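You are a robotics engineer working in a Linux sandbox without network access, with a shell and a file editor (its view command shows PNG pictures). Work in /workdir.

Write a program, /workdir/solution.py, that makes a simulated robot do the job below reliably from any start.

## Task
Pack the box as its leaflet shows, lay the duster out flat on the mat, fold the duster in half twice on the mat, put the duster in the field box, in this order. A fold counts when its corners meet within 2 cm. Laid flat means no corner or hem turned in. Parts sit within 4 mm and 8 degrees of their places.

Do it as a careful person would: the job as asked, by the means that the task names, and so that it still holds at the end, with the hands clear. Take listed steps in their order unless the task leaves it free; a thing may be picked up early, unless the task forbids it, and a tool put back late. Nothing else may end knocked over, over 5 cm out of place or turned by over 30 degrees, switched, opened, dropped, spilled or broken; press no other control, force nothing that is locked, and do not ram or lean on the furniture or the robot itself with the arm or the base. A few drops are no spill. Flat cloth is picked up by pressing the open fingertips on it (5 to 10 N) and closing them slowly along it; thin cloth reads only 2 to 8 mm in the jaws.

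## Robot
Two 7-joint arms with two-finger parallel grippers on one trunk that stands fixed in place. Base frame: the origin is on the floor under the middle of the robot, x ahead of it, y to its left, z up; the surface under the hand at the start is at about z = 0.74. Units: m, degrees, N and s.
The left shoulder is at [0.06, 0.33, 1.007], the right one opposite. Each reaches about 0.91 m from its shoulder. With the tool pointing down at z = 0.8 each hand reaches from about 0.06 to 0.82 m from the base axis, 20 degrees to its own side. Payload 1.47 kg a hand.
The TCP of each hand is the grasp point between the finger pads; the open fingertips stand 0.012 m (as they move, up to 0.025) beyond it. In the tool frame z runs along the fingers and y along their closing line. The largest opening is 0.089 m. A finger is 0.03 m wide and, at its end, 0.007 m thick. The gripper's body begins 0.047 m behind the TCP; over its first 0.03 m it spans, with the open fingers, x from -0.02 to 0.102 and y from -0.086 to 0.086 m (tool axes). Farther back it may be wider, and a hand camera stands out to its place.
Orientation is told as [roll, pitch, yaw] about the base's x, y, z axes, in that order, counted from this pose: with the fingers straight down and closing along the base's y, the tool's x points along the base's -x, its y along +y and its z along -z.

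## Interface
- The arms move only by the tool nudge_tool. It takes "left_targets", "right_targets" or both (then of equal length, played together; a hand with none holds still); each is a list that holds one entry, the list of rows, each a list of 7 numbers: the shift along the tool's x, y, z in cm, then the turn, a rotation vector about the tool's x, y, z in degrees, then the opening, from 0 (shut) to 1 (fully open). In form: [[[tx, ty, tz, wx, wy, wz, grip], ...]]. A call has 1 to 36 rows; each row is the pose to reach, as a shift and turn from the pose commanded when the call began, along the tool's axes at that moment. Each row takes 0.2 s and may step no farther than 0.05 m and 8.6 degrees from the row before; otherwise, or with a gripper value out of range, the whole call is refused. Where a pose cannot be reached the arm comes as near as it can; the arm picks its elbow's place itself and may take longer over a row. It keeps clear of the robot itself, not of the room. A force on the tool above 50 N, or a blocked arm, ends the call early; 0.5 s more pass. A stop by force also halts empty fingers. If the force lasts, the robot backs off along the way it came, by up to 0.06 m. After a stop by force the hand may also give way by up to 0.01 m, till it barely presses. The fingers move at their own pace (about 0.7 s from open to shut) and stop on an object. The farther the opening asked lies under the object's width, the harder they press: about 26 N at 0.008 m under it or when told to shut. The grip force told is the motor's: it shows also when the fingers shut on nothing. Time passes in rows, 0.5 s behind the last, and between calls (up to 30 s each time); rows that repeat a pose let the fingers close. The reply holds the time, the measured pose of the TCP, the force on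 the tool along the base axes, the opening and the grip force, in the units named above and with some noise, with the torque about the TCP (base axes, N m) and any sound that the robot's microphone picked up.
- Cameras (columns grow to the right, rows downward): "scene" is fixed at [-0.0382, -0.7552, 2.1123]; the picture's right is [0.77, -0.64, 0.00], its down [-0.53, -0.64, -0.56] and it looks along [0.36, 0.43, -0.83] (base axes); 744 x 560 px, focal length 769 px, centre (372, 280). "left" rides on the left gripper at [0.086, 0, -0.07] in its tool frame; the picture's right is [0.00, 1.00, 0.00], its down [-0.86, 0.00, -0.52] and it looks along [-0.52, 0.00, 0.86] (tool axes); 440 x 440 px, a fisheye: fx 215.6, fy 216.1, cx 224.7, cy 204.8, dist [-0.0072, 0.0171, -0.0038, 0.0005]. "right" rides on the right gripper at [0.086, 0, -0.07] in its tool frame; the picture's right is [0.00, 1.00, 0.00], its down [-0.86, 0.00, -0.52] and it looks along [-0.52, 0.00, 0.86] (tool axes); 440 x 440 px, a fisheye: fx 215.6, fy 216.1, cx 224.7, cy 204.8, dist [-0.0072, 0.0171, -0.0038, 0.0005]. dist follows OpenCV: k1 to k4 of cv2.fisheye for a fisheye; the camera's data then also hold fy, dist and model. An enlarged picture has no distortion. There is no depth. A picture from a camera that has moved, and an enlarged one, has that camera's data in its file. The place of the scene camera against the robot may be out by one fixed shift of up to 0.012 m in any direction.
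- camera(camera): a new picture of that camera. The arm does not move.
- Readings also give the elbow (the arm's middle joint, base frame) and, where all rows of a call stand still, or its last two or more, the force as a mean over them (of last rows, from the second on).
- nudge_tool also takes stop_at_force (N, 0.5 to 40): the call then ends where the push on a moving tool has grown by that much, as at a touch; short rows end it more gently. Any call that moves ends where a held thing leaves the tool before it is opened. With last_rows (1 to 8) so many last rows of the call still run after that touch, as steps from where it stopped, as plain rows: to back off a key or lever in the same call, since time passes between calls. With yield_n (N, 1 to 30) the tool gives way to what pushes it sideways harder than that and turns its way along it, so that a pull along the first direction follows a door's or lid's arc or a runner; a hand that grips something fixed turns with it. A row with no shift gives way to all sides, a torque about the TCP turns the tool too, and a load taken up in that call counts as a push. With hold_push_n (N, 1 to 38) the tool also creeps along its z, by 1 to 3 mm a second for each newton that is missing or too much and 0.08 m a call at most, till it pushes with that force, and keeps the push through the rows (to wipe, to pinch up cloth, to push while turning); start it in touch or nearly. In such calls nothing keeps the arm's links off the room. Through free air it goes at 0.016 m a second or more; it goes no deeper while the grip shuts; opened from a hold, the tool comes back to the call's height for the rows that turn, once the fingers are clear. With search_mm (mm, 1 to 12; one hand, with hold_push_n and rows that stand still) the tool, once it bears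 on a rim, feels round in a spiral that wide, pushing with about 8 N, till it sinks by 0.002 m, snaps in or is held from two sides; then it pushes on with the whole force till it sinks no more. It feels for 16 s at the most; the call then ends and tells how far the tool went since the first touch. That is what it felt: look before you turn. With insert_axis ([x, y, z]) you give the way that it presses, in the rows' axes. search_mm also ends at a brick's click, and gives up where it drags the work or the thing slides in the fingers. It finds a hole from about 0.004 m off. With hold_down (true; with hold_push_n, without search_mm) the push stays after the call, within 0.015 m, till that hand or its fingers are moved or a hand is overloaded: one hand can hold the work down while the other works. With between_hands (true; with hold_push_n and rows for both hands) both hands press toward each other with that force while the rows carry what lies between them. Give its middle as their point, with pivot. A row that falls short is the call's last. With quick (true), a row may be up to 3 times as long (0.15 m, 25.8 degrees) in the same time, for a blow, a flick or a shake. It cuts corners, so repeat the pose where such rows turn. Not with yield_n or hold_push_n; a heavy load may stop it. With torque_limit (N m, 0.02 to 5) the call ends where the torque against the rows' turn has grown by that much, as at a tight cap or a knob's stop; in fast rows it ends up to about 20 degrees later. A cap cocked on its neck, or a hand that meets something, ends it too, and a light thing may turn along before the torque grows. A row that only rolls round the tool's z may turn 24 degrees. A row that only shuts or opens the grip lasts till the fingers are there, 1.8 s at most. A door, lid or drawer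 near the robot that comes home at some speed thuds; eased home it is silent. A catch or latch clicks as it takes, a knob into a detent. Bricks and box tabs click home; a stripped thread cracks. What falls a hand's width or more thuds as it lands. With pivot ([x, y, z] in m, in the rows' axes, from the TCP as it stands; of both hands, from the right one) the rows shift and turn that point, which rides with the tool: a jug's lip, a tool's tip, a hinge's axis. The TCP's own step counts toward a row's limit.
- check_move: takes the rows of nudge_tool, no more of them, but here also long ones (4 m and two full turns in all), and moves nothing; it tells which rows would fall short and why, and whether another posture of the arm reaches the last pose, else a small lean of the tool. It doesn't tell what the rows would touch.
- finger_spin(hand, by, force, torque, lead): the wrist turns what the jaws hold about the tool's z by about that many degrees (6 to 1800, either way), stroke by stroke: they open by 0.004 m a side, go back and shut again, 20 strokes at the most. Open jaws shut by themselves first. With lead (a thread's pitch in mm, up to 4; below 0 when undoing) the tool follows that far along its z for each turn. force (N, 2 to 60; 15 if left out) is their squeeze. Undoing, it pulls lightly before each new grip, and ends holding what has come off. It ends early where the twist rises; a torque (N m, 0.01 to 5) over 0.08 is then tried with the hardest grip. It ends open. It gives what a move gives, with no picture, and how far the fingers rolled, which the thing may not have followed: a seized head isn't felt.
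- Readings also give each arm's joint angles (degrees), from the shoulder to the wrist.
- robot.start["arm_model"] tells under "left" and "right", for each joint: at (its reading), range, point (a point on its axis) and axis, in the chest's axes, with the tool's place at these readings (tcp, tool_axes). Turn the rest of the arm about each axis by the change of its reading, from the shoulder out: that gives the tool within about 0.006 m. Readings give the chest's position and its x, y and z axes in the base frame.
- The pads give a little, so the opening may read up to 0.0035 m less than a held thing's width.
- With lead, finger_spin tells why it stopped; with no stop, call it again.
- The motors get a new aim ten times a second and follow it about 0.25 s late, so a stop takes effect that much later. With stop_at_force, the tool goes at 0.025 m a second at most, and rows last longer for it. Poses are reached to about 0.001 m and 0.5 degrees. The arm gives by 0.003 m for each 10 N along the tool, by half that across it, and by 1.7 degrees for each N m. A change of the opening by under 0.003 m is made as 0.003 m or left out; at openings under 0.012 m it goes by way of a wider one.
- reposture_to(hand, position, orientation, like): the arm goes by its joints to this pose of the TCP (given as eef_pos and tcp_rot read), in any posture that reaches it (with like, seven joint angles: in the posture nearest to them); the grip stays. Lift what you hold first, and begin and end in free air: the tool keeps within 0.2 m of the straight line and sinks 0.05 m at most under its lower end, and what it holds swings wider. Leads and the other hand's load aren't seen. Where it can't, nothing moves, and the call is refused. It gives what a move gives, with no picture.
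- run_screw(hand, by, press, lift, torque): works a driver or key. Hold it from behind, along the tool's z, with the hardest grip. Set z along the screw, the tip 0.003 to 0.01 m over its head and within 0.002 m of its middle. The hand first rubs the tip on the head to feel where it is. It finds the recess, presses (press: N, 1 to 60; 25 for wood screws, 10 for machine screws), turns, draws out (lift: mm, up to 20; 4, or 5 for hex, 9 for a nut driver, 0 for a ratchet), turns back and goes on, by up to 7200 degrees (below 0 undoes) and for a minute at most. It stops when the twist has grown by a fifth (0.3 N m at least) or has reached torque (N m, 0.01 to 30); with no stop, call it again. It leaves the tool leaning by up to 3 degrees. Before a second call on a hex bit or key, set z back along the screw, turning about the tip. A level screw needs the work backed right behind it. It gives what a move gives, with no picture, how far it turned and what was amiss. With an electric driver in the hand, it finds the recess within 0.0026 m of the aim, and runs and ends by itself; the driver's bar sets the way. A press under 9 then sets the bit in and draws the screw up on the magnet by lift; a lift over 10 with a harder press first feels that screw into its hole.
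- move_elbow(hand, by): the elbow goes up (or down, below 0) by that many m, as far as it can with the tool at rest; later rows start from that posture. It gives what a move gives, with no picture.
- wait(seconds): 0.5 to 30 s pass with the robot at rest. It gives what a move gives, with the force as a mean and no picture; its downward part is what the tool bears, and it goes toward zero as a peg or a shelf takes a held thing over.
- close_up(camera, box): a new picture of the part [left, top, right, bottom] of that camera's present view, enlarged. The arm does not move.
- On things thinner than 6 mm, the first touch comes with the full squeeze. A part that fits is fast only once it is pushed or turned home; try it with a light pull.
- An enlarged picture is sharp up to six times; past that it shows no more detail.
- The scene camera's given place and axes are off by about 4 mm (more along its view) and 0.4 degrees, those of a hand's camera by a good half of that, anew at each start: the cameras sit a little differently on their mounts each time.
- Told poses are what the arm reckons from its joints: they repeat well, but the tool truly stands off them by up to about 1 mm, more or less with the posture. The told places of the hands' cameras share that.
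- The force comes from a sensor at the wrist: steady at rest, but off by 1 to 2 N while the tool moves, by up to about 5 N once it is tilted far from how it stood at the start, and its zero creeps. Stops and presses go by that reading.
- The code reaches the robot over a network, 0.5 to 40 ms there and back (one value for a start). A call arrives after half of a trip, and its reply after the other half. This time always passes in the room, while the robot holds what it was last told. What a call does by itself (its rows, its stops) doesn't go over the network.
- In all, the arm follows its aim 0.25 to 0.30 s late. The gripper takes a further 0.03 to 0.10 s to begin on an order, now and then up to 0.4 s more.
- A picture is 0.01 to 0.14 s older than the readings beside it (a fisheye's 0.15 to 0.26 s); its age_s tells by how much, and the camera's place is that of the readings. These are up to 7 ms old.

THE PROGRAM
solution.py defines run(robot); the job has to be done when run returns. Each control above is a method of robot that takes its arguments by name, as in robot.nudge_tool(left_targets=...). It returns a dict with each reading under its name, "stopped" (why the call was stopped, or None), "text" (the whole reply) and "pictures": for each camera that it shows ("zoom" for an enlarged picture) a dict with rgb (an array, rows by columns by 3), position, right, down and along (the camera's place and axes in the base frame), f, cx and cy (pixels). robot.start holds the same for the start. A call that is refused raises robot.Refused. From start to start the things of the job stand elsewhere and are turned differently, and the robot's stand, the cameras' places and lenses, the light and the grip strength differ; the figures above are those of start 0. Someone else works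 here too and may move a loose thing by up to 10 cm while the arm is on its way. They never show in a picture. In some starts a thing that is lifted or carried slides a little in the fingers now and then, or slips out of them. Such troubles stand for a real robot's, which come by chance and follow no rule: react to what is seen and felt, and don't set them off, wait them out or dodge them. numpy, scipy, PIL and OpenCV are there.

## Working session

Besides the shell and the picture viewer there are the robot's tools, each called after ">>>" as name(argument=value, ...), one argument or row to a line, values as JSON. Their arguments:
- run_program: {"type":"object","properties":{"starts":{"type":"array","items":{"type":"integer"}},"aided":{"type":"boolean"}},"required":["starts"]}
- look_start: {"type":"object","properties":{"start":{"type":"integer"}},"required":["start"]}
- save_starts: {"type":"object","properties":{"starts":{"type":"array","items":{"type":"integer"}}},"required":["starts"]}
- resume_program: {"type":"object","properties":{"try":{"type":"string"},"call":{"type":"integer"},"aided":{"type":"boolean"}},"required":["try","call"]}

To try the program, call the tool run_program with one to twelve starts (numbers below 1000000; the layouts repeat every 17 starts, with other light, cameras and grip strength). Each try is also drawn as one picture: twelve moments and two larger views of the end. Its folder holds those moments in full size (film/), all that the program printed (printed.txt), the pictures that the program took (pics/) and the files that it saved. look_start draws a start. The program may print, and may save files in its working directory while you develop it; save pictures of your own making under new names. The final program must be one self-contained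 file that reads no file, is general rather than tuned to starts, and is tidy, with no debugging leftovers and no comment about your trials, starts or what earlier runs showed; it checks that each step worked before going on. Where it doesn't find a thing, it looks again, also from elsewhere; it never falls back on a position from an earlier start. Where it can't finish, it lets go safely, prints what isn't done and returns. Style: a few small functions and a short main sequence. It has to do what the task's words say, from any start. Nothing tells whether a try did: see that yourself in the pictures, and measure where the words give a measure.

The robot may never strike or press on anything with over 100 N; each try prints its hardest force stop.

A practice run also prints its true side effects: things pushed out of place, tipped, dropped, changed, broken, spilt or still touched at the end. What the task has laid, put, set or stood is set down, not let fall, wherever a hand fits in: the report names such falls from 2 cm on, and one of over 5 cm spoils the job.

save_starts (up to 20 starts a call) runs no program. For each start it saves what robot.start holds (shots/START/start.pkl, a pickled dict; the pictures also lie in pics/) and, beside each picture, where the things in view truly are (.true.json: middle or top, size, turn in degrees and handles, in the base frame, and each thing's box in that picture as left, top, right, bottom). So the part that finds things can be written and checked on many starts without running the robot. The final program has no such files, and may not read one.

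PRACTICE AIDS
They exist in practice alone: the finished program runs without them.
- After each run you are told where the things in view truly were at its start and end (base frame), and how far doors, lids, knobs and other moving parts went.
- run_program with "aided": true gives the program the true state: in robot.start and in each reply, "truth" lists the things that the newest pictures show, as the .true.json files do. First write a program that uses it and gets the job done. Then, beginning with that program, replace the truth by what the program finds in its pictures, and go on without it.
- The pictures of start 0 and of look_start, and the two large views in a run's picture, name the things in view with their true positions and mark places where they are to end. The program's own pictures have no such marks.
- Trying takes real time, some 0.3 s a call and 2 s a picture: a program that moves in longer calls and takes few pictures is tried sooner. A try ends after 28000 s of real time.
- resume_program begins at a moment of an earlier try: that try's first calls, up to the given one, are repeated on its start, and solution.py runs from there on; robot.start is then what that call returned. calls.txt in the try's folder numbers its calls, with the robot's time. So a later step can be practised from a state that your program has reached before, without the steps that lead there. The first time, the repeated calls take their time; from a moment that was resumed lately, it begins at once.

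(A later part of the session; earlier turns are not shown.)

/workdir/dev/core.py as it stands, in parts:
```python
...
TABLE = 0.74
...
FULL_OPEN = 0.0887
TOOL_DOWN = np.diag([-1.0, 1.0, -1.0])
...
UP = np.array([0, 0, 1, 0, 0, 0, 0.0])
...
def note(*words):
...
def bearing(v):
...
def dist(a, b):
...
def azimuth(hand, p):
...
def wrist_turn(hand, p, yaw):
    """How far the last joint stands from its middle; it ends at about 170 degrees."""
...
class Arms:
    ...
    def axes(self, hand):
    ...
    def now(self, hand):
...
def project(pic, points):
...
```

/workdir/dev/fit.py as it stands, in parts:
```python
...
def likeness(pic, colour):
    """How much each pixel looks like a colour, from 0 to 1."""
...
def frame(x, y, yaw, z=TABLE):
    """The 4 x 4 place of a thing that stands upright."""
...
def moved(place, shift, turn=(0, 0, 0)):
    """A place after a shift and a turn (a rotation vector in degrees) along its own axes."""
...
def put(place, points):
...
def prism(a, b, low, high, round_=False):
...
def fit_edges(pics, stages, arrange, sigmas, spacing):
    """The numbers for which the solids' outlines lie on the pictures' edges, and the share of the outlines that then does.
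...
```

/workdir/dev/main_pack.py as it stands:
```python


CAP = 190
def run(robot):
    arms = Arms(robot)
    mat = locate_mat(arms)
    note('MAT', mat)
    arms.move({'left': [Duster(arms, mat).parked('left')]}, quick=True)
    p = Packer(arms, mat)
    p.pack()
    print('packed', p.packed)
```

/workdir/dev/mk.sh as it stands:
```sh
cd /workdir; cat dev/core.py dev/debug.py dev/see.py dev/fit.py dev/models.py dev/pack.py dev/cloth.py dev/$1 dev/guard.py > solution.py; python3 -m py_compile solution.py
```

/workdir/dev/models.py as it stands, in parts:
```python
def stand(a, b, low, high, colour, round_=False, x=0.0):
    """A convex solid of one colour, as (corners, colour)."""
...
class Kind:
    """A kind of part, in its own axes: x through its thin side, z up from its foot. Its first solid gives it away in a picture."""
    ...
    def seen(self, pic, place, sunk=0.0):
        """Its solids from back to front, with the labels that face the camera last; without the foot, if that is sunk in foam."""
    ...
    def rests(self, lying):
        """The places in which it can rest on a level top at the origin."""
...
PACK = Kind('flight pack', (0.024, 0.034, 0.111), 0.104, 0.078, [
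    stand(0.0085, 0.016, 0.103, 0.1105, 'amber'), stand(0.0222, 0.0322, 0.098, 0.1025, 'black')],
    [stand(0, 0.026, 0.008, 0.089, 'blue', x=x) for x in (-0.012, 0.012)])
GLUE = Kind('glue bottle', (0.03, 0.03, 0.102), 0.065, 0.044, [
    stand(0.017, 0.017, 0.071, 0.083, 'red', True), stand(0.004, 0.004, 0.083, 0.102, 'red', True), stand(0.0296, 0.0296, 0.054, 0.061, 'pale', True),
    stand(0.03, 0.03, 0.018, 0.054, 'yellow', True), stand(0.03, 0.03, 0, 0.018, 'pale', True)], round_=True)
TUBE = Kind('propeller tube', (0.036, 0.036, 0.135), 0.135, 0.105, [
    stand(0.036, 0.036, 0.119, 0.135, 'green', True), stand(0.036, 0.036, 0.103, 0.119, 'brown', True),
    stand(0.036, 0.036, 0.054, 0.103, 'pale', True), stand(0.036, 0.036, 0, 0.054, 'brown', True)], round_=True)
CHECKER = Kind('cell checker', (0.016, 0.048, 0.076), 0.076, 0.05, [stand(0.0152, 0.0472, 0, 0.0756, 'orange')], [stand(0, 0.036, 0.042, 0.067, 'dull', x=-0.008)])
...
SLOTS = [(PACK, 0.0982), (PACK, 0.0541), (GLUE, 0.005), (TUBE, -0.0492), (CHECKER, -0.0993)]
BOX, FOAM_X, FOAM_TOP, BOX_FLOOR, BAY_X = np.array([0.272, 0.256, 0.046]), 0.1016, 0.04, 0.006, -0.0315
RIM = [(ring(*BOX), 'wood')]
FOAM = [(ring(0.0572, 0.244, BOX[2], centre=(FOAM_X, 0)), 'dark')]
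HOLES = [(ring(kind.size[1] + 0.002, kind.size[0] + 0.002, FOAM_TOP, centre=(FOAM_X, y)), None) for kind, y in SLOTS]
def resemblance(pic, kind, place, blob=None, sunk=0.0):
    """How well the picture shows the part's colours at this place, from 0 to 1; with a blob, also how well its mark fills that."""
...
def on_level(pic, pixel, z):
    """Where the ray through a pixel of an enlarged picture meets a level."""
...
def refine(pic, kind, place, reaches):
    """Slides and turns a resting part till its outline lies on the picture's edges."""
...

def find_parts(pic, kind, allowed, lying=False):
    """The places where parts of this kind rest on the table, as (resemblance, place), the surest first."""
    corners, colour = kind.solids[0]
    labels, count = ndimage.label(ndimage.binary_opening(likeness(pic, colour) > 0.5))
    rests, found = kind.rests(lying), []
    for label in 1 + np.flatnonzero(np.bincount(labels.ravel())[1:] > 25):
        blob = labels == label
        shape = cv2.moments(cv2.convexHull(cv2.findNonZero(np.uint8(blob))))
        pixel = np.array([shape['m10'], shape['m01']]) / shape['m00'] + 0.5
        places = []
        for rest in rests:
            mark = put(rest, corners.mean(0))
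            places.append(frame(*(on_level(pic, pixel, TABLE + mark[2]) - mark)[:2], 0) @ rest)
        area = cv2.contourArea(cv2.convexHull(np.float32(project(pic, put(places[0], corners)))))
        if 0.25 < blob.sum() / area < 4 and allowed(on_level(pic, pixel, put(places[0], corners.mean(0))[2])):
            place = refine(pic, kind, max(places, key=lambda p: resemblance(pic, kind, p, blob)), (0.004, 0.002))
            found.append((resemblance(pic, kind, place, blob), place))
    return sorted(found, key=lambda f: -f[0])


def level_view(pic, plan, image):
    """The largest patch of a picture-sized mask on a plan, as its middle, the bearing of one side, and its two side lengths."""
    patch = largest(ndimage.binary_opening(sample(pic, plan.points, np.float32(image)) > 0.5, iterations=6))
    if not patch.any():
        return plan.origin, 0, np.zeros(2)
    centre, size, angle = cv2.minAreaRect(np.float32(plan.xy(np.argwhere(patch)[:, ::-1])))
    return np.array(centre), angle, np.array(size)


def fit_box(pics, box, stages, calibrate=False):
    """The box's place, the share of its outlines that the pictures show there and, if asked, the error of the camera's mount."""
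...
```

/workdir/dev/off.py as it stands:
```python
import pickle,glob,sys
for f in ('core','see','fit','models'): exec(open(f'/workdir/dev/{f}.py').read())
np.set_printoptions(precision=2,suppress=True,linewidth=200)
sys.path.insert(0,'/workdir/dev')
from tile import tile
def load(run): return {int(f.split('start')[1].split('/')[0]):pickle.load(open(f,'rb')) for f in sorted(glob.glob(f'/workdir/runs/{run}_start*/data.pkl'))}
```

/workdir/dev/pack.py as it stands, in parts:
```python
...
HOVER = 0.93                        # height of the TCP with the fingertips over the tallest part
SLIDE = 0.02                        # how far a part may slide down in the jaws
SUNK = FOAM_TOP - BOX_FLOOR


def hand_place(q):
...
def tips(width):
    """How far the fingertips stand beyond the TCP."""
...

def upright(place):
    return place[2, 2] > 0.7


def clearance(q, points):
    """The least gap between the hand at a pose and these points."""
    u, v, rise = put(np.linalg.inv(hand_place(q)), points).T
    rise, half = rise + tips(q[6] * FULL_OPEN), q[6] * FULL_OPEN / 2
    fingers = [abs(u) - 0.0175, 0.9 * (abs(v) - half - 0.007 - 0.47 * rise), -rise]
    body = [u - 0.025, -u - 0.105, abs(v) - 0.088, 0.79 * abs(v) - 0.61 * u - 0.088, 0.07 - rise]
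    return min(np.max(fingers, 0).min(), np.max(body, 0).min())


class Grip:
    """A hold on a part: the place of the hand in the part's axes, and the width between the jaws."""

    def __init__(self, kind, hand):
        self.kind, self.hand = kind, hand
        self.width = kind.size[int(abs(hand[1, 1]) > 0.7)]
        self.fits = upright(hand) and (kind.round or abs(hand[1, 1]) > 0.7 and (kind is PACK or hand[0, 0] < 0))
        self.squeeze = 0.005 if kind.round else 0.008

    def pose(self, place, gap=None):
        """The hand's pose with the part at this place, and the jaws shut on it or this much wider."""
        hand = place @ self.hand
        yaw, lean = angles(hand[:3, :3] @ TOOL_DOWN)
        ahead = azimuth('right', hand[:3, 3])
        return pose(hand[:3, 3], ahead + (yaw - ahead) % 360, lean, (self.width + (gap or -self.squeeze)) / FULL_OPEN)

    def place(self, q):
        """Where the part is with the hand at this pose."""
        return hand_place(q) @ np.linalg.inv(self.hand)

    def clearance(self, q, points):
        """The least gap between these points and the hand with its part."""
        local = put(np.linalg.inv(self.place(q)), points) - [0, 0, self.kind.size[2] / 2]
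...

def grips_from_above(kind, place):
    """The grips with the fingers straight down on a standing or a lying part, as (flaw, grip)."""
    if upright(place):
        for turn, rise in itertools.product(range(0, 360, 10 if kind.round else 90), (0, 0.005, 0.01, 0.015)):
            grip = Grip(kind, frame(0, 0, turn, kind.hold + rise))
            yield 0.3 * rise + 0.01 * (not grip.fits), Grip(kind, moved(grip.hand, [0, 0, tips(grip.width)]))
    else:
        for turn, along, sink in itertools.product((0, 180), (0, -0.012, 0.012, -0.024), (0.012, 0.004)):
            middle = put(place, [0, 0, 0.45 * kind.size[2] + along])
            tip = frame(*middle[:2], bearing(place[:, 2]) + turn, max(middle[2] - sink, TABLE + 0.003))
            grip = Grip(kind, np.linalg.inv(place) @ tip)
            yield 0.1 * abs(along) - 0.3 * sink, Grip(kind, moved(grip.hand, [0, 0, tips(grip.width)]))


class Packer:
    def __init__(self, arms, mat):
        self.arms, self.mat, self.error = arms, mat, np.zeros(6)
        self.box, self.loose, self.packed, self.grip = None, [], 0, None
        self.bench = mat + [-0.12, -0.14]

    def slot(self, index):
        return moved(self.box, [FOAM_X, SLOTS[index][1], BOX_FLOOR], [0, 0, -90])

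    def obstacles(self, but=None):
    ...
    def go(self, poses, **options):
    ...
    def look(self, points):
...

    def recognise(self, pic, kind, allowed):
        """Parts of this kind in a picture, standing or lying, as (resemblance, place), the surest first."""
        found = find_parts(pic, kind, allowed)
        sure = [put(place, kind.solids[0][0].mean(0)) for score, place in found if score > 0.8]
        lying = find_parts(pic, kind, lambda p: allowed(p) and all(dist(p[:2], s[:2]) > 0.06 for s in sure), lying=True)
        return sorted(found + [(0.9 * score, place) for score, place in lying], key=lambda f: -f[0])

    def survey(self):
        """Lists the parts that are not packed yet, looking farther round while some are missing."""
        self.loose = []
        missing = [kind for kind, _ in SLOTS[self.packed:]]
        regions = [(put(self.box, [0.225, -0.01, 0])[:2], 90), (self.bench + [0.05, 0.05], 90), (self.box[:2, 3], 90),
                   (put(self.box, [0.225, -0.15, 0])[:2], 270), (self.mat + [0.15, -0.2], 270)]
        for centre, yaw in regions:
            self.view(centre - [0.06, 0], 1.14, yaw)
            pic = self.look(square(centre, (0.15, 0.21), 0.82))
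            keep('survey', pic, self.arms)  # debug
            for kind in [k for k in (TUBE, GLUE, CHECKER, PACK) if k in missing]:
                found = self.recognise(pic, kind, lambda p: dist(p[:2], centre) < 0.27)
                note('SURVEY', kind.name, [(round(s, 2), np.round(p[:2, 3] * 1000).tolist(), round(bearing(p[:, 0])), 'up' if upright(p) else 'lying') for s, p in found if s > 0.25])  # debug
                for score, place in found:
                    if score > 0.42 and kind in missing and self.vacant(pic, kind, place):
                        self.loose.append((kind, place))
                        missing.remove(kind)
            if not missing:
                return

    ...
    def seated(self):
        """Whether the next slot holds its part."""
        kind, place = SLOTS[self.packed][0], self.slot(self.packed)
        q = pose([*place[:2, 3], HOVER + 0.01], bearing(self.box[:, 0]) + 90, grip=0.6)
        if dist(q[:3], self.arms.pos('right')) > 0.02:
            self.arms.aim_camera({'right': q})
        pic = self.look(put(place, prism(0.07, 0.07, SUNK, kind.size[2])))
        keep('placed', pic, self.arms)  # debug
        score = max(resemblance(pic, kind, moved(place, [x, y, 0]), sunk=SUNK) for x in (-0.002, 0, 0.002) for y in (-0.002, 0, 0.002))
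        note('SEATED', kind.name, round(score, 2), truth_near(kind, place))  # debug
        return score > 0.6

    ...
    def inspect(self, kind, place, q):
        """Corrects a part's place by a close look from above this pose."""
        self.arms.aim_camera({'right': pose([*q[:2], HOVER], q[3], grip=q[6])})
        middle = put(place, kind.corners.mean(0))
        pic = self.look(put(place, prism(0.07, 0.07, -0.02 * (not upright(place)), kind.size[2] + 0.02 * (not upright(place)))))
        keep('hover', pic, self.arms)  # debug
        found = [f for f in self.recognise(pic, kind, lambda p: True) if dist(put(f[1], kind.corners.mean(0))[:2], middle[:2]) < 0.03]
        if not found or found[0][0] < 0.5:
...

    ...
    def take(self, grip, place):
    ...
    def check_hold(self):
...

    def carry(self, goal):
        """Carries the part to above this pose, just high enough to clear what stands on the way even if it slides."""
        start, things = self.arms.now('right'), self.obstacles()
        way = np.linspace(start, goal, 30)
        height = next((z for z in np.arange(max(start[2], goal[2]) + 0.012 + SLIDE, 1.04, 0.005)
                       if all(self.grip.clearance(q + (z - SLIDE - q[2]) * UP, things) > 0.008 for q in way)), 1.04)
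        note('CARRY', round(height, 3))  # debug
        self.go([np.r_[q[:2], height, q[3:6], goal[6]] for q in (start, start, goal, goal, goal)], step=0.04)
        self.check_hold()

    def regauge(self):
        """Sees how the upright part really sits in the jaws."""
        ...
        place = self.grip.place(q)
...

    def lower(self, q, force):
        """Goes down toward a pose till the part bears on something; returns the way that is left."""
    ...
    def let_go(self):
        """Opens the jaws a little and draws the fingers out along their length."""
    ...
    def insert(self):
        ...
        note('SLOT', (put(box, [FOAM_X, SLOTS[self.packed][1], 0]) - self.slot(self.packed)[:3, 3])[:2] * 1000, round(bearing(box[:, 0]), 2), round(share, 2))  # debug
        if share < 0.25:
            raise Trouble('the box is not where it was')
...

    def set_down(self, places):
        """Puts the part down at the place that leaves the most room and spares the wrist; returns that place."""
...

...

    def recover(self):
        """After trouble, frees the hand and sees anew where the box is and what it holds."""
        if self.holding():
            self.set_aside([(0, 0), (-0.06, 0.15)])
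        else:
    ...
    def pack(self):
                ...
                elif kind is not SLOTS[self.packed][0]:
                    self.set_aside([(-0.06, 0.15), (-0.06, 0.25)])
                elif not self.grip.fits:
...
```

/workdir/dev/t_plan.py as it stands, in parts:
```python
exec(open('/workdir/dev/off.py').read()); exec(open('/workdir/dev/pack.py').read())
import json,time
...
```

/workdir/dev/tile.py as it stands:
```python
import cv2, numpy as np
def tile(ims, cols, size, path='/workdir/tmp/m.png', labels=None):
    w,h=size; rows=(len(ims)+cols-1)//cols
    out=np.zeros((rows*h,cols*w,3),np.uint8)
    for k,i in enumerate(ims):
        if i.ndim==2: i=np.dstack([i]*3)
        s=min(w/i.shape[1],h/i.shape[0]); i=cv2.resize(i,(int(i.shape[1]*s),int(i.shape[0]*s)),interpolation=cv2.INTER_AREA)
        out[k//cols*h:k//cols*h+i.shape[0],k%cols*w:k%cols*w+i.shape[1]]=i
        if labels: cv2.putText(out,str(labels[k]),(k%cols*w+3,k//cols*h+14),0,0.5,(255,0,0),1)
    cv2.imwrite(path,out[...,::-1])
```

```bash
cd /workdir; python3 - <<'E'
s=open('dev/pack.py').read()
a=s.index("    def carry(self"); b=s.index("    def regauge")
s=s[:a]+'''    def carry(self, goal):
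        """Carries the part to a little above this pose, just high enough to clear what stands on the way even if it slides."""
        start, things, goal = self.arms.now('right'), self.obstacles(), goal + (SLIDE + 0.01) * UP
        way = np.linspace(start, goal, 30)
        height = next((z for z in np.arange(max(start[2] + SLIDE, goal[2]), 1.04, 0.005)
                       if all(self.grip.clearance(q + (z - SLIDE - q[2]) * UP, things) > 0.008 for q in way)), 1.04)
        note('CARRY', round(height, 3))  # debug
        self.go([np.r_[q[:2], height, q[3:6], goal[6]] for q in (start, start, goal)] + [goal] * 3, step=0.04)
        self.check_hold()

'''+s[b:]
a=s.index("    def set_down(self"); b=s.index("    def recover")
s=s[:a]+'''    def set_down(self, place, spots, turns):
        """Puts the part on the mat, tilted as at this place, at the spot and turn that leave room and spare the wrist."""
        grip, things = self.grip, self.obstacles()

        def resting(spot, turn):
            turned = frame(0, 0, turn) @ place
            corners = put(turned, grip.kind.corners)
            return frame(*(self.bench + spot - corners.mean(0)[:2]), 0, TABLE - corners[:, 2].min()) @ turned

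        def merit(place):
            q = grip.pose(place, 0.03)
            return min(0.02, grip.clearance(q, things)) - 0.001 * max(0, wrist_turn('right', q, q[3]) - 130)
        place = max((resting(spot, turn) for spot in spots for turn in turns), key=merit)
        self.carry(grip.pose(place))
        self.lower(grip.pose(place), 2.5)
        self.let_go()
        return place

    def set_aside(self, spots):
        """Puts the part on the mat, turned so that it can be taken as its slot needs it."""
        place = self.grip.place(self.arms.now('right'))
        self.set_down(place, spots, np.arange(-90, 90, 30) - bearing(place[:, 0]))

    def stand_up(self):
        """Lays the lying part on the mat, takes it aslant there and tips it upright."""
        kind, place, heading = self.grip.kind, self.grip.place(self.arms.now('right')), azimuth('right', self.bench) + 90
        place = self.set_down(place, BENCH[:1], [heading - bearing(place[:, 2])])
        self.inspect(kind, place, pose([*self.bench, HOVER], heading, grip=(kind.size[1] + 0.016) / FULL_OPEN))
        tip = put(place, [0, 0, kind.hold - 0.012])
        aslant = moved(frame(*tip[:2], bearing(place[:, 2]), max(tip[2] - 0.003, TABLE + 0.014)), [0, 0, 0], [0, 50, 0])
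        self.take(grip_at(kind, np.linalg.inv(place) @ aslant), place)
        self.go([self.grip.pose(place) + 0.07 * UP])
        self.set_down(np.eye(4), BENCH[:1], [heading + 90 - bearing(self.grip.hand[:, 1])])

'''+s[b:]
s=s.replace("self.set_aside([(0, 0), (-0.06, 0.15)])","self.set_aside(BENCH)").replace("self.set_aside([(-0.06, 0.15), (-0.06, 0.25)])","self.set_aside(BENCH[1:])")
s=s.replace("SUNK = FOAM_TOP - BOX_FLOOR\n","SUNK = FOAM_TOP - BOX_FLOOR\nBENCH = [(0, 0), (-0.06, 0.17), (-0.06, 0.27)]      # spots on the mat for changing a grip\n")
a=s.index("def grips_from_above"); b=s.index("class Packer")
s=s[:a]+'''def grip_at(kind, fingertips):
    """The grip with the fingertips at this place in the part's axes."""
    return Grip(kind, moved(fingertips, [0, 0, tips(Grip(kind, fingertips).width)]))


def grips_from_above(kind, place):
    """The grips with the fingers straight down on a standing or a lying part, as (flaw, grip)."""
    if upright(place):
        for turn, rise in itertools.product(range(0, 360, 10 if kind.round else 90), (0, 0.005, 0.01, 0.015)):
            grip = grip_at(kind, frame(0, 0, turn, kind.hold + rise))
            yield 0.3 * rise + 0.01 * (not grip.fits), grip
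    else:
        for turn, along, sink in itertools.product((0, 180), (0, -0.012, 0.012, -0.024), (0.012, 0.004)):
            middle = put(place, [0, 0, 0.45 * kind.size[2] + along])
            fingertips = frame(*middle[:2], bearing(place[:, 2]) + turn, max(middle[2] - sink, TABLE + 0.003))
            yield 0.1 * abs(along) - 0.3 * sink, grip_at(kind, np.linalg.inv(place) @ fingertips)


'''+s[b:]
open('dev/pack.py','w').write(s)
E
cat > dev/t_glue.py <<'E'
exec(open('/workdir/dev/off.py').read())
D=load(sys.argv[1]); P=[]
for S,d in D.items():
    for i,k in enumerate(d):
        if k['name']=='held' and abs(k['width']-0.03)<0.002:
            H=np.eye(4); H[:3,:3]=k['axes']@TOOL_DOWN; H[:3,3]=k['pos']
            t=[t for t in k['things'] if t['name']==GLUE.name][0]
            P.append((k['pic'],moved(H,[0,0,t['centre'][2]-0.051-k['pos'][2]],[0,0,180])))
def solids(v):
    return [stand(v[0],v[0],v[1],v[2],'red',True),stand(0.004,0.004,v[2],v[6],'red',True),stand(0.03,0.03,v[4],v[5],'pale',True),stand(0.03,0.03,v[3],v[4],'yellow',True),stand(0.03,0.03,0,v[3],'pale',True)]
def cost(v):
    tot=[]
    for pic,pl in P:
        n,share=fit_edges([pic],[(r,solids(v)) for r in (0.003,0.0015,0.0007)],lambda n,p:(p,moved(pl,n)),(0.003,0.003,0.001),0.0015)
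        tot.append(share)
    return np.mean(tot)
v=np.array([0.017,0.071,0.083,0.018,0.054,0.061,0.102]); best=cost(v); print(best)
for it in range(2):
  for j in range(7):
    for d in (-0.002,-0.001,0.001,0.002):
        w=v.copy(); w[j]+=d/(it+1); c=cost(w)
        if c>best+0.002: v,best=w,c
  print(v*1000,best)
E
python3 dev/t_glue.py 057
```

```text
0.3833047005866246
[ 17.  71.  80.  18.  53.  61. 102.] 0.4060077852928494
[ 17.5  71.   79.   17.5  53.   61.  102. ] 0.4258517956553183
```

```bash
cd /workdir; python3 - <<'E'
s=open('dev/models.py').read()
a=s.index("GLUE = Kind"); b=s.index("TUBE = Kind")
s=s[:a]+'''GLUE = Kind('glue bottle', (0.03, 0.03, 0.102), 0.065, 0.044, [
    stand(0.0175, 0.0175, 0.071, 0.08, 'red', True), stand(0.004, 0.004, 0.08, 0.102, 'red', True), stand(0.03, 0.03, 0.053, 0.061, 'pale', True),
    stand(0.03, 0.03, 0.0175, 0.053, 'yellow', True), stand(0.03, 0.03, 0, 0.0175, 'pale', True)], round_=True)
'''+s[b:]
open('dev/models.py','w').write(s)
E
python3 dev/t_held.py 057 | grep glue
cat > dev/t_rec.py <<'E'
exec(open('/workdir/dev/off.py').read()); exec(open('/workdir/dev/pack.py').read())
import time
D=load('057'); p=Packer(None,np.zeros(2))
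for S,d in D.items():
    for i,k in enumerate(d):
        if k['name']=='survey' and i==0:
            t0=time.time()
            for kind in (TUBE,GLUE,CHECKER,PACK):
                print(S,i,kind.name,[(round(s,2),np.round(pl[:2,3]*1000).tolist(),upright(pl)) for s,pl in p.recognise(k['pic'],kind,lambda q:dist(q[:2],[0.6,-0.43])<0.27) if s>0.25])
            print(time.time()-t0)
        if k['name'] in('hover',):
            t=min([t for t in k['things'] if t['name'] in [x.name for x,_ in SLOTS]],key=lambda t:dist(t['centre'][:2],k['pos'][:2])); kind=[x for x,_ in SLOTS if x.name==t['name']][0]
            print(S,i,'hover',kind.name,t['yaw'],[(round(s,2),round(bearing(pl[:,0])),upright(pl)) for s,pl in p.recognise(k['pic'],kind,lambda q:True) if s>0.25])
        if k['name']=='placed':
            j=sum(x['name']=='placed' for x in d[:i]); p.box=frame(0.375,-0.421,0)
            print(S,i,'placed',j,round(max(resemblance(k['pic'],SLOTS[j][0],moved(p.slot(j),[x,y,0]),sunk=SUNK) for x in (-.002,0,.002) for y in (-.002,0,.002)),2))
        if k['name']=='slot':
            print(S,i,'slot',round(fit_box([k['pic']],frame(0.375,-0.421,0),[(reach, RIM + FOAM + HOLES) for reach in (0.003, 0.0015, 0.001)])[1],2))
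E
python3 dev/t_rec.py
```

```text
1 14 glue b rel [ 0.22  0.31 -3.04] [-0.    0.73 -0.04] true-est [-0.65  0.87 -2.94] tilt 0 0.95
4 16 glue b rel [-1.04 -0.35 -1.16] [-0.    1.07 -0.02] true-est [-0.01  2.16 -1.13] tilt 0 0.94
6 15 glue b rel [-0.39  1.32 -0.8 ] [0.   0.6  0.05] true-est [-0.95  0.45 -0.8 ] tilt 0 0.95
1 0 propeller tube [(0.85, [646.0, -458.0], np.True_)]
1 0 glue bottle [(0.87, [562.0, -431.0], np.True_)]
1 0 cell checker [(0.88, [619.0, -533.0], np.True_)]
1 0 flight pack [(0.73, [571.0, -333.0], np.True_), (0.71, [675.0, -357.0], np.True_), (0.65, [486.0, -443.0], np.True_), (0.52, [484.0, -487.0], np.True_), (0.48, [486.0, -404.0], np.True_), (0.48, [914.0, -362.0], np.False_), (0.42, [489.0, -368.0], np.True_), (0.39, [406.0, -282.0], np.False_), (0.35, [422.0, -223.0], np.False_), (0.34, [455.0, -305.0], np.False_), (0.28, [554.0, -174.0], np.False_)]
1.2414286136627197
1 1 hover flight pack -120.0 [(0.88, 60, np.True_)]
1 2 slot 0.82
1 4 placed 0 0.92
1 6 hover flight pack 35.0 [(0.86, 36, np.True_)]
1 7 slot 0.82
1 10 placed 1 0.92
1 12 hover glue bottle 102.0 [(0.93, 1, np.True_)]
1 13 slot 0.71
1 15 placed 2 0.92
1 17 hover propeller tube 151.0 [(0.95, 1, np.True_)]
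1 18 slot 0.81
1 20 placed 3 0.92
1 22 hover cell checker 120.0 [(0.98, 120, np.True_)]
1 23 slot 0.24
1 26 placed 4 0.97
4 0 propeller tube [(0.88, [656.0, -305.0], np.True_), (0.42, [822.0, -218.0], np.False_)]
4 0 glue bottle [(0.89, [649.0, -498.0], np.True_)]
4 0 cell checker [(0.83, [581.0, -487.0], np.True_)]
4 0 flight pack [(0.77, [629.0, -392.0], np.True_), (0.71, [572.0, -399.0], np.True_), (0.62, [489.0, -445.0], np.True_), (0.58, [488.0, -404.0], np.True_), (0.38, [407.0, -281.0], np.False_), (0.38, [483.0, -487.0], np.True_), (0.37, [487.0, -366.0], np.True_), (0.34, [421.0, -223.0], np.False_), (0.34, [474.0, -303.0], np.False_), (0.27, [636.0, -264.0], np.False_), (0.25, [628.0, -362.0], np.True_)]
0.9280140399932861
4 1 hover flight pack -90.0 [(0.96, 90, np.True_), (0.67, -38, np.False_), (0.67, 156, np.False_), (0.36, 3, np.False_), (0.29, 22, np.True_)]
4 2 hover flight pack -90.0 [(0.91, 90, np.True_), (0.31, 7, np.True_)]
4 3 hover flight pack -90.0 [(0.96, 90, np.True_), (0.64, -37, np.False_), (0.58, 154, np.False_), (0.36, -18, np.False_), (0.36, 121, np.True_), (0.31, 24, np.True_)]
4 4 hover flight pack 180.0 [(0.92, 0, np.True_)]
4 5 slot 0.82
4 7 placed 0 0.86
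4 9 hover flight pack -76.0 [(0.91, 104, np.True_)]
4 10 slot 0.81
4 12 placed 1 0.96
4 14 hover glue bottle 60.0 [(0.94, 1, np.True_)]
4 15 slot 0.7
4 17 placed 2 0.94
4 19 hover propeller tube -171.0 [(0.94, 1, np.True_)]
4 20 slot 0.77
4 22 placed 3 0.93
4 24 hover cell checker 131.0 [(0.78, -49, np.True_), (0.52, -179, np.False_)]
4 25 slot 0.54
4 27 placed 4 0.79
6 0 propeller tube [(0.83, [648.0, -460.0], np.True_)]
6 0 glue bottle [(0.88, [685.0, -541.0], np.True_)]
6 0 cell checker [(0.93, [676.0, -315.0], np.True_)]
6 0 flight pack [(0.71, [562.0, -308.0], np.True_), (0.68, [556.0, -391.0], np.True_), (0.53, [482.0, -485.0], np.True_), (0.48, [484.0, -441.0], np.True_), (0.47, [487.0, -402.0], np.True_), (0.46, [486.0, -363.0], np.True_), (0.39, [406.0, -280.0], np.False_), (0.38, [421.0, -220.0], np.False_), (0.34, [473.0, -301.0], np.False_), (0.3, [546.0, -143.0], np.False_), (0.29, [542.0, -238.0], np.False_)]
0.9801983833312988
6 1 hover flight pack 65.0 [(0.87, 64, np.True_), (0.3, 11, np.True_)]
6 2 slot 0.81
6 5 placed 0 0.94
6 7 hover flight pack 49.0 [(0.88, 48, np.True_), (0.4, -1, np.True_)]
6 8 slot 0.83
6 11 placed 1 0.93
6 13 hover glue bottle -160.0 [(0.94, -2, np.True_)]
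6 14 slot 0.72
6 16 placed 2 0.94
6 18 hover propeller tube 117.0 [(0.92, 0, np.True_)]
```

```bash
cd /workdir; cat > dev/t_x.py <<'E'
exec(open('/workdir/dev/off.py').read())
D=load('057'); pic=D[4][24]['pic']
hsv=cv2.cvtColor(np.float32(pic['rgb']),cv2.COLOR_RGB2HSV)
print(hsv[130:160:10,150:300:50])
for yaw in (131,-49):
    pl=frame(0.5816,-0.4887,yaw); print(yaw,resemblance(pic,CHECKER,pl),len(CHECKER.seen(pic,pl)))
    im=pic['rgb'].copy()
    for c,_ in CHECKER.seen(pic,pl): cv2.polylines(im,[cv2.convexHull(np.int32(16*(project(pic,put(pl,c))-0.5)))],True,(255,0,255),1,cv2.LINE_AA,4)
    if yaw>0: a=im
tile([a,np.uint8(255*likeness(pic,'dull'))[...,None].repeat(3,2),np.uint8(255*likeness(pic,'orange'))[...,None].repeat(3,2)],3,(440,440))
E
python3 dev/t_x.py
```

```text
[[[ 18.46   0.14  92.  ]
  [ 18.29   0.49 167.  ]
  [ 60.     0.03  97.  ]]

 [[ 17.05   0.52 170.  ]
  [ 19.09   0.5  175.  ]
  [ 17.78   0.46 175.  ]]

 [[ 19.02   0.4  103.  ]
  [ 17.93   0.48 181.  ]
  [ 19.05   0.41 153.  ]]]
131 0.9390709797085038 2
-49 0.7813397854317791 1
```

View /workdir/tmp/m.png

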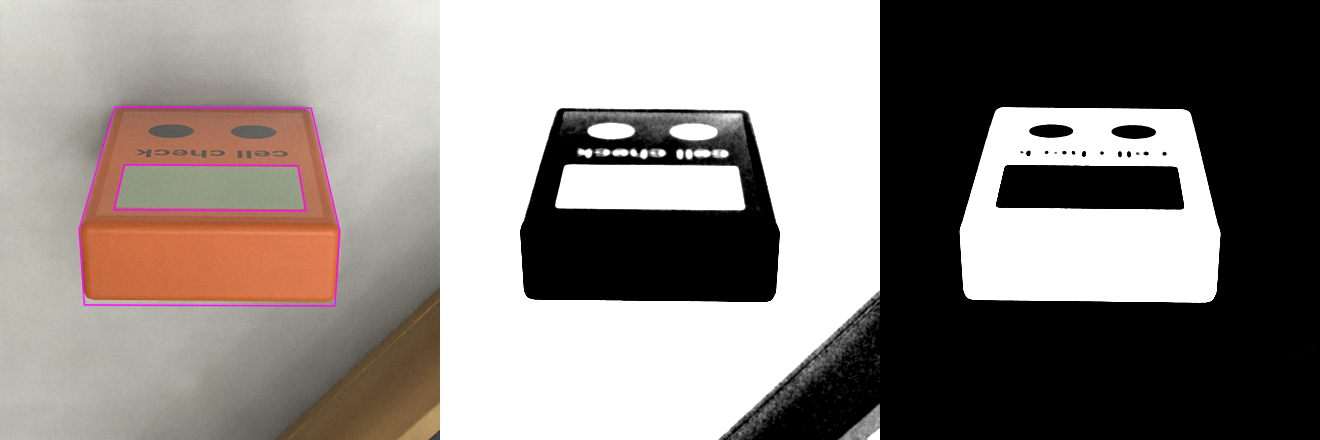

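```bash
cd /workdir; python3 - <<'E'
s=open('dev/models.py').read()
a=s.index("def find_parts"); b=s.index("def level_view")
s=s[:a]+'''def upright(place):
    return place[2, 2] > 0.7


def explain(pic, kind, blob, rests, allowed):
    """The resting place that best explains a blob of the part's mark, as (resemblance, place)."""
    corners, _ = kind.solids[0]
    shape = cv2.moments(cv2.convexHull(cv2.findNonZero(np.uint8(blob))))
    pixel = np.array([shape['m10'], shape['m01']]) / shape['m00'] + 0.5
    marks = [put(rest, corners.mean(0)) for rest in rests]
    places = [frame(*(on_level(pic, pixel, TABLE + mark[2]) - mark)[:2], 0) @ rest for mark, rest in zip(marks, rests)]
    area = cv2.contourArea(cv2.convexHull(np.float32(project(pic, put(places[0], corners)))))
    places = [place for place in places if allowed(place)] if 0.25 < blob.sum() / area < 4 else []
    if not places:
        return 0, None
    place = refine(pic, kind, max(places, key=lambda p: resemblance(pic, kind, p, blob)), (0.004, 0.002))
    twins = [place]
    if kind is CHECKER:
        twins += [] if upright(place) else [moved(place, [0, 0, kind.size[2]], [180, 0, 0])]
        twins += [moved(twin, [0, 0, 0], [0, 0, 180]) for twin in twins]
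    return max(((resemblance(pic, kind, twin, blob), twin) for twin in twins), key=lambda f: f[0])


def find_parts(pic, kind, allowed):
    """The places where parts of this kind stand or lie on the table, as (resemblance, place), the surest first."""
    labels, _ = ndimage.label(ndimage.binary_opening(likeness(pic, kind.solids[0][1]) > 0.5))
    found = []
    for label in 1 + np.flatnonzero(np.bincount(labels.ravel())[1:] > 25):
        score, place = explain(pic, kind, labels == label, kind.rests(lying=False), allowed)
        lying = explain(pic, kind, labels == label, kind.rests(lying=True), allowed) if score < 0.8 else (0, None)
        found.append((score, place) if score > 0.9 * lying[0] else (0.9 * lying[0], lying[1]))
    return sorted((f for f in found if f[0] > 0.25), key=lambda f: -f[0])


'''+s[b:]
open('dev/models.py','w').write(s)
s=open('dev/pack.py').read()
s=s.replace('''def upright(place):
    return place[2, 2] > 0.7


''','')
a=s.index("    def recognise"); b=s.index("    def survey")
s=s[:a]+'''    def recognise(self, pic, kind, centre, radius):
        """The parts of this kind whose middle is near this point and which are clear of the foam."""
        to_foam = np.linalg.inv(moved(self.box, [FOAM_X, 0, 0]))

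        def allowed(place):
            spine = put(place, np.outer(np.linspace(0, 1, 5), [0, 0, kind.size[2]]))
            return dist(spine[2, :2], centre[:2]) < radius and (abs(put(to_foam, spine)[:, :2]) > [0.035, 0.128]).any(1).all()
        return find_parts(pic, kind, allowed)

'''+s[b:]
s=s.replace("found = self.recognise(pic, kind, lambda p: dist(p[:2], centre) < 0.27)","found = self.recognise(pic, kind, centre, 0.25)")
s=s.replace("found = [f for f in self.recognise(pic, kind, lambda p: True) if dist(put(f[1], kind.corners.mean(0))[:2], middle[:2]) < 0.03]","found = self.recognise(pic, kind, put(place, kind.corners.mean(0)), 0.03)").replace("        middle = put(place, kind.corners.mean(0))\n        pic = self.look(put(place, prism(0.07","        pic = self.look(put(place, prism(0.07")
s=s.replace("if share < 0.25:","if share < 0.38:")
open('dev/pack.py','w').write(s)
s=open('dev/t_rec.py').read()
s=s.replace("p=Packer(None,np.zeros(2))","p=Packer(None,np.zeros(2)); p.box=frame(0.375,-0.421,0)").replace("lambda q:dist(q[:2],[0.6,-0.43])<0.27","[0.6,-0.43],0.25").replace("lambda q:True","k['pos'],0.03")
open('dev/t_rec.py','w').write(s)
E
python3 dev/t_rec.py | grep -v 'slot\|placed'; sh dev/mk.sh main_pack.py
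```

```text
1 0 propeller tube [(0.85, [646.0, -458.0], np.True_)]
1 0 glue bottle [(0.87, [562.0, -431.0], np.True_)]
1 0 cell checker [(0.88, [619.0, -533.0], np.True_)]
1 0 flight pack [(0.73, [571.0, -333.0], np.True_), (0.71, [675.0, -357.0], np.True_)]
1.0999517440795898
1 1 hover flight pack -120.0 [(0.88, 60, np.True_)]
1 6 hover flight pack 35.0 [(0.86, 36, np.True_)]
1 12 hover glue bottle 102.0 [(0.93, 1, np.True_)]
1 17 hover propeller tube 151.0 [(0.95, 1, np.True_)]
1 22 hover cell checker 120.0 [(0.98, 120, np.True_)]
4 0 propeller tube [(0.88, [656.0, -305.0], np.True_)]
4 0 glue bottle [(0.89, [649.0, -498.0], np.True_)]
4 0 cell checker [(0.83, [581.0, -487.0], np.True_)]
4 0 flight pack [(0.77, [629.0, -392.0], np.True_), (0.71, [572.0, -399.0], np.True_), (0.25, [628.0, -362.0], np.True_)]
0.6968872547149658
4 1 hover flight pack -90.0 [(0.96, 90, np.True_)]
4 2 hover flight pack -90.0 [(0.91, 90, np.True_), (0.31, 7, np.True_)]
4 3 hover flight pack -90.0 [(0.96, 90, np.True_)]
4 4 hover flight pack 180.0 [(0.92, 0, np.True_)]
4 9 hover flight pack -76.0 [(0.91, 104, np.True_)]
4 14 hover glue bottle 60.0 [(0.94, 1, np.True_)]
4 19 hover propeller tube -171.0 [(0.94, 1, np.True_)]
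4 24 hover cell checker 131.0 [(0.92, 131, np.True_)]
6 0 propeller tube [(0.83, [648.0, -460.0], np.True_)]
6 0 glue bottle [(0.88, [685.0, -541.0], np.True_)]
6 0 cell checker [(0.93, [676.0, -315.0], np.True_)]
6 0 flight pack [(0.71, [562.0, -308.0], np.True_), (0.68, [556.0, -391.0], np.True_)]
0.7995564937591553
6 1 hover flight pack 65.0 [(0.87, 64, np.True_)]
6 7 hover flight pack 49.0 [(0.88, 48, np.True_)]
6 13 hover glue bottle -160.0 [(0.94, -2, np.True_)]
6 18 hover propeller tube 117.0 [(0.92, 0, np.True_)]
```

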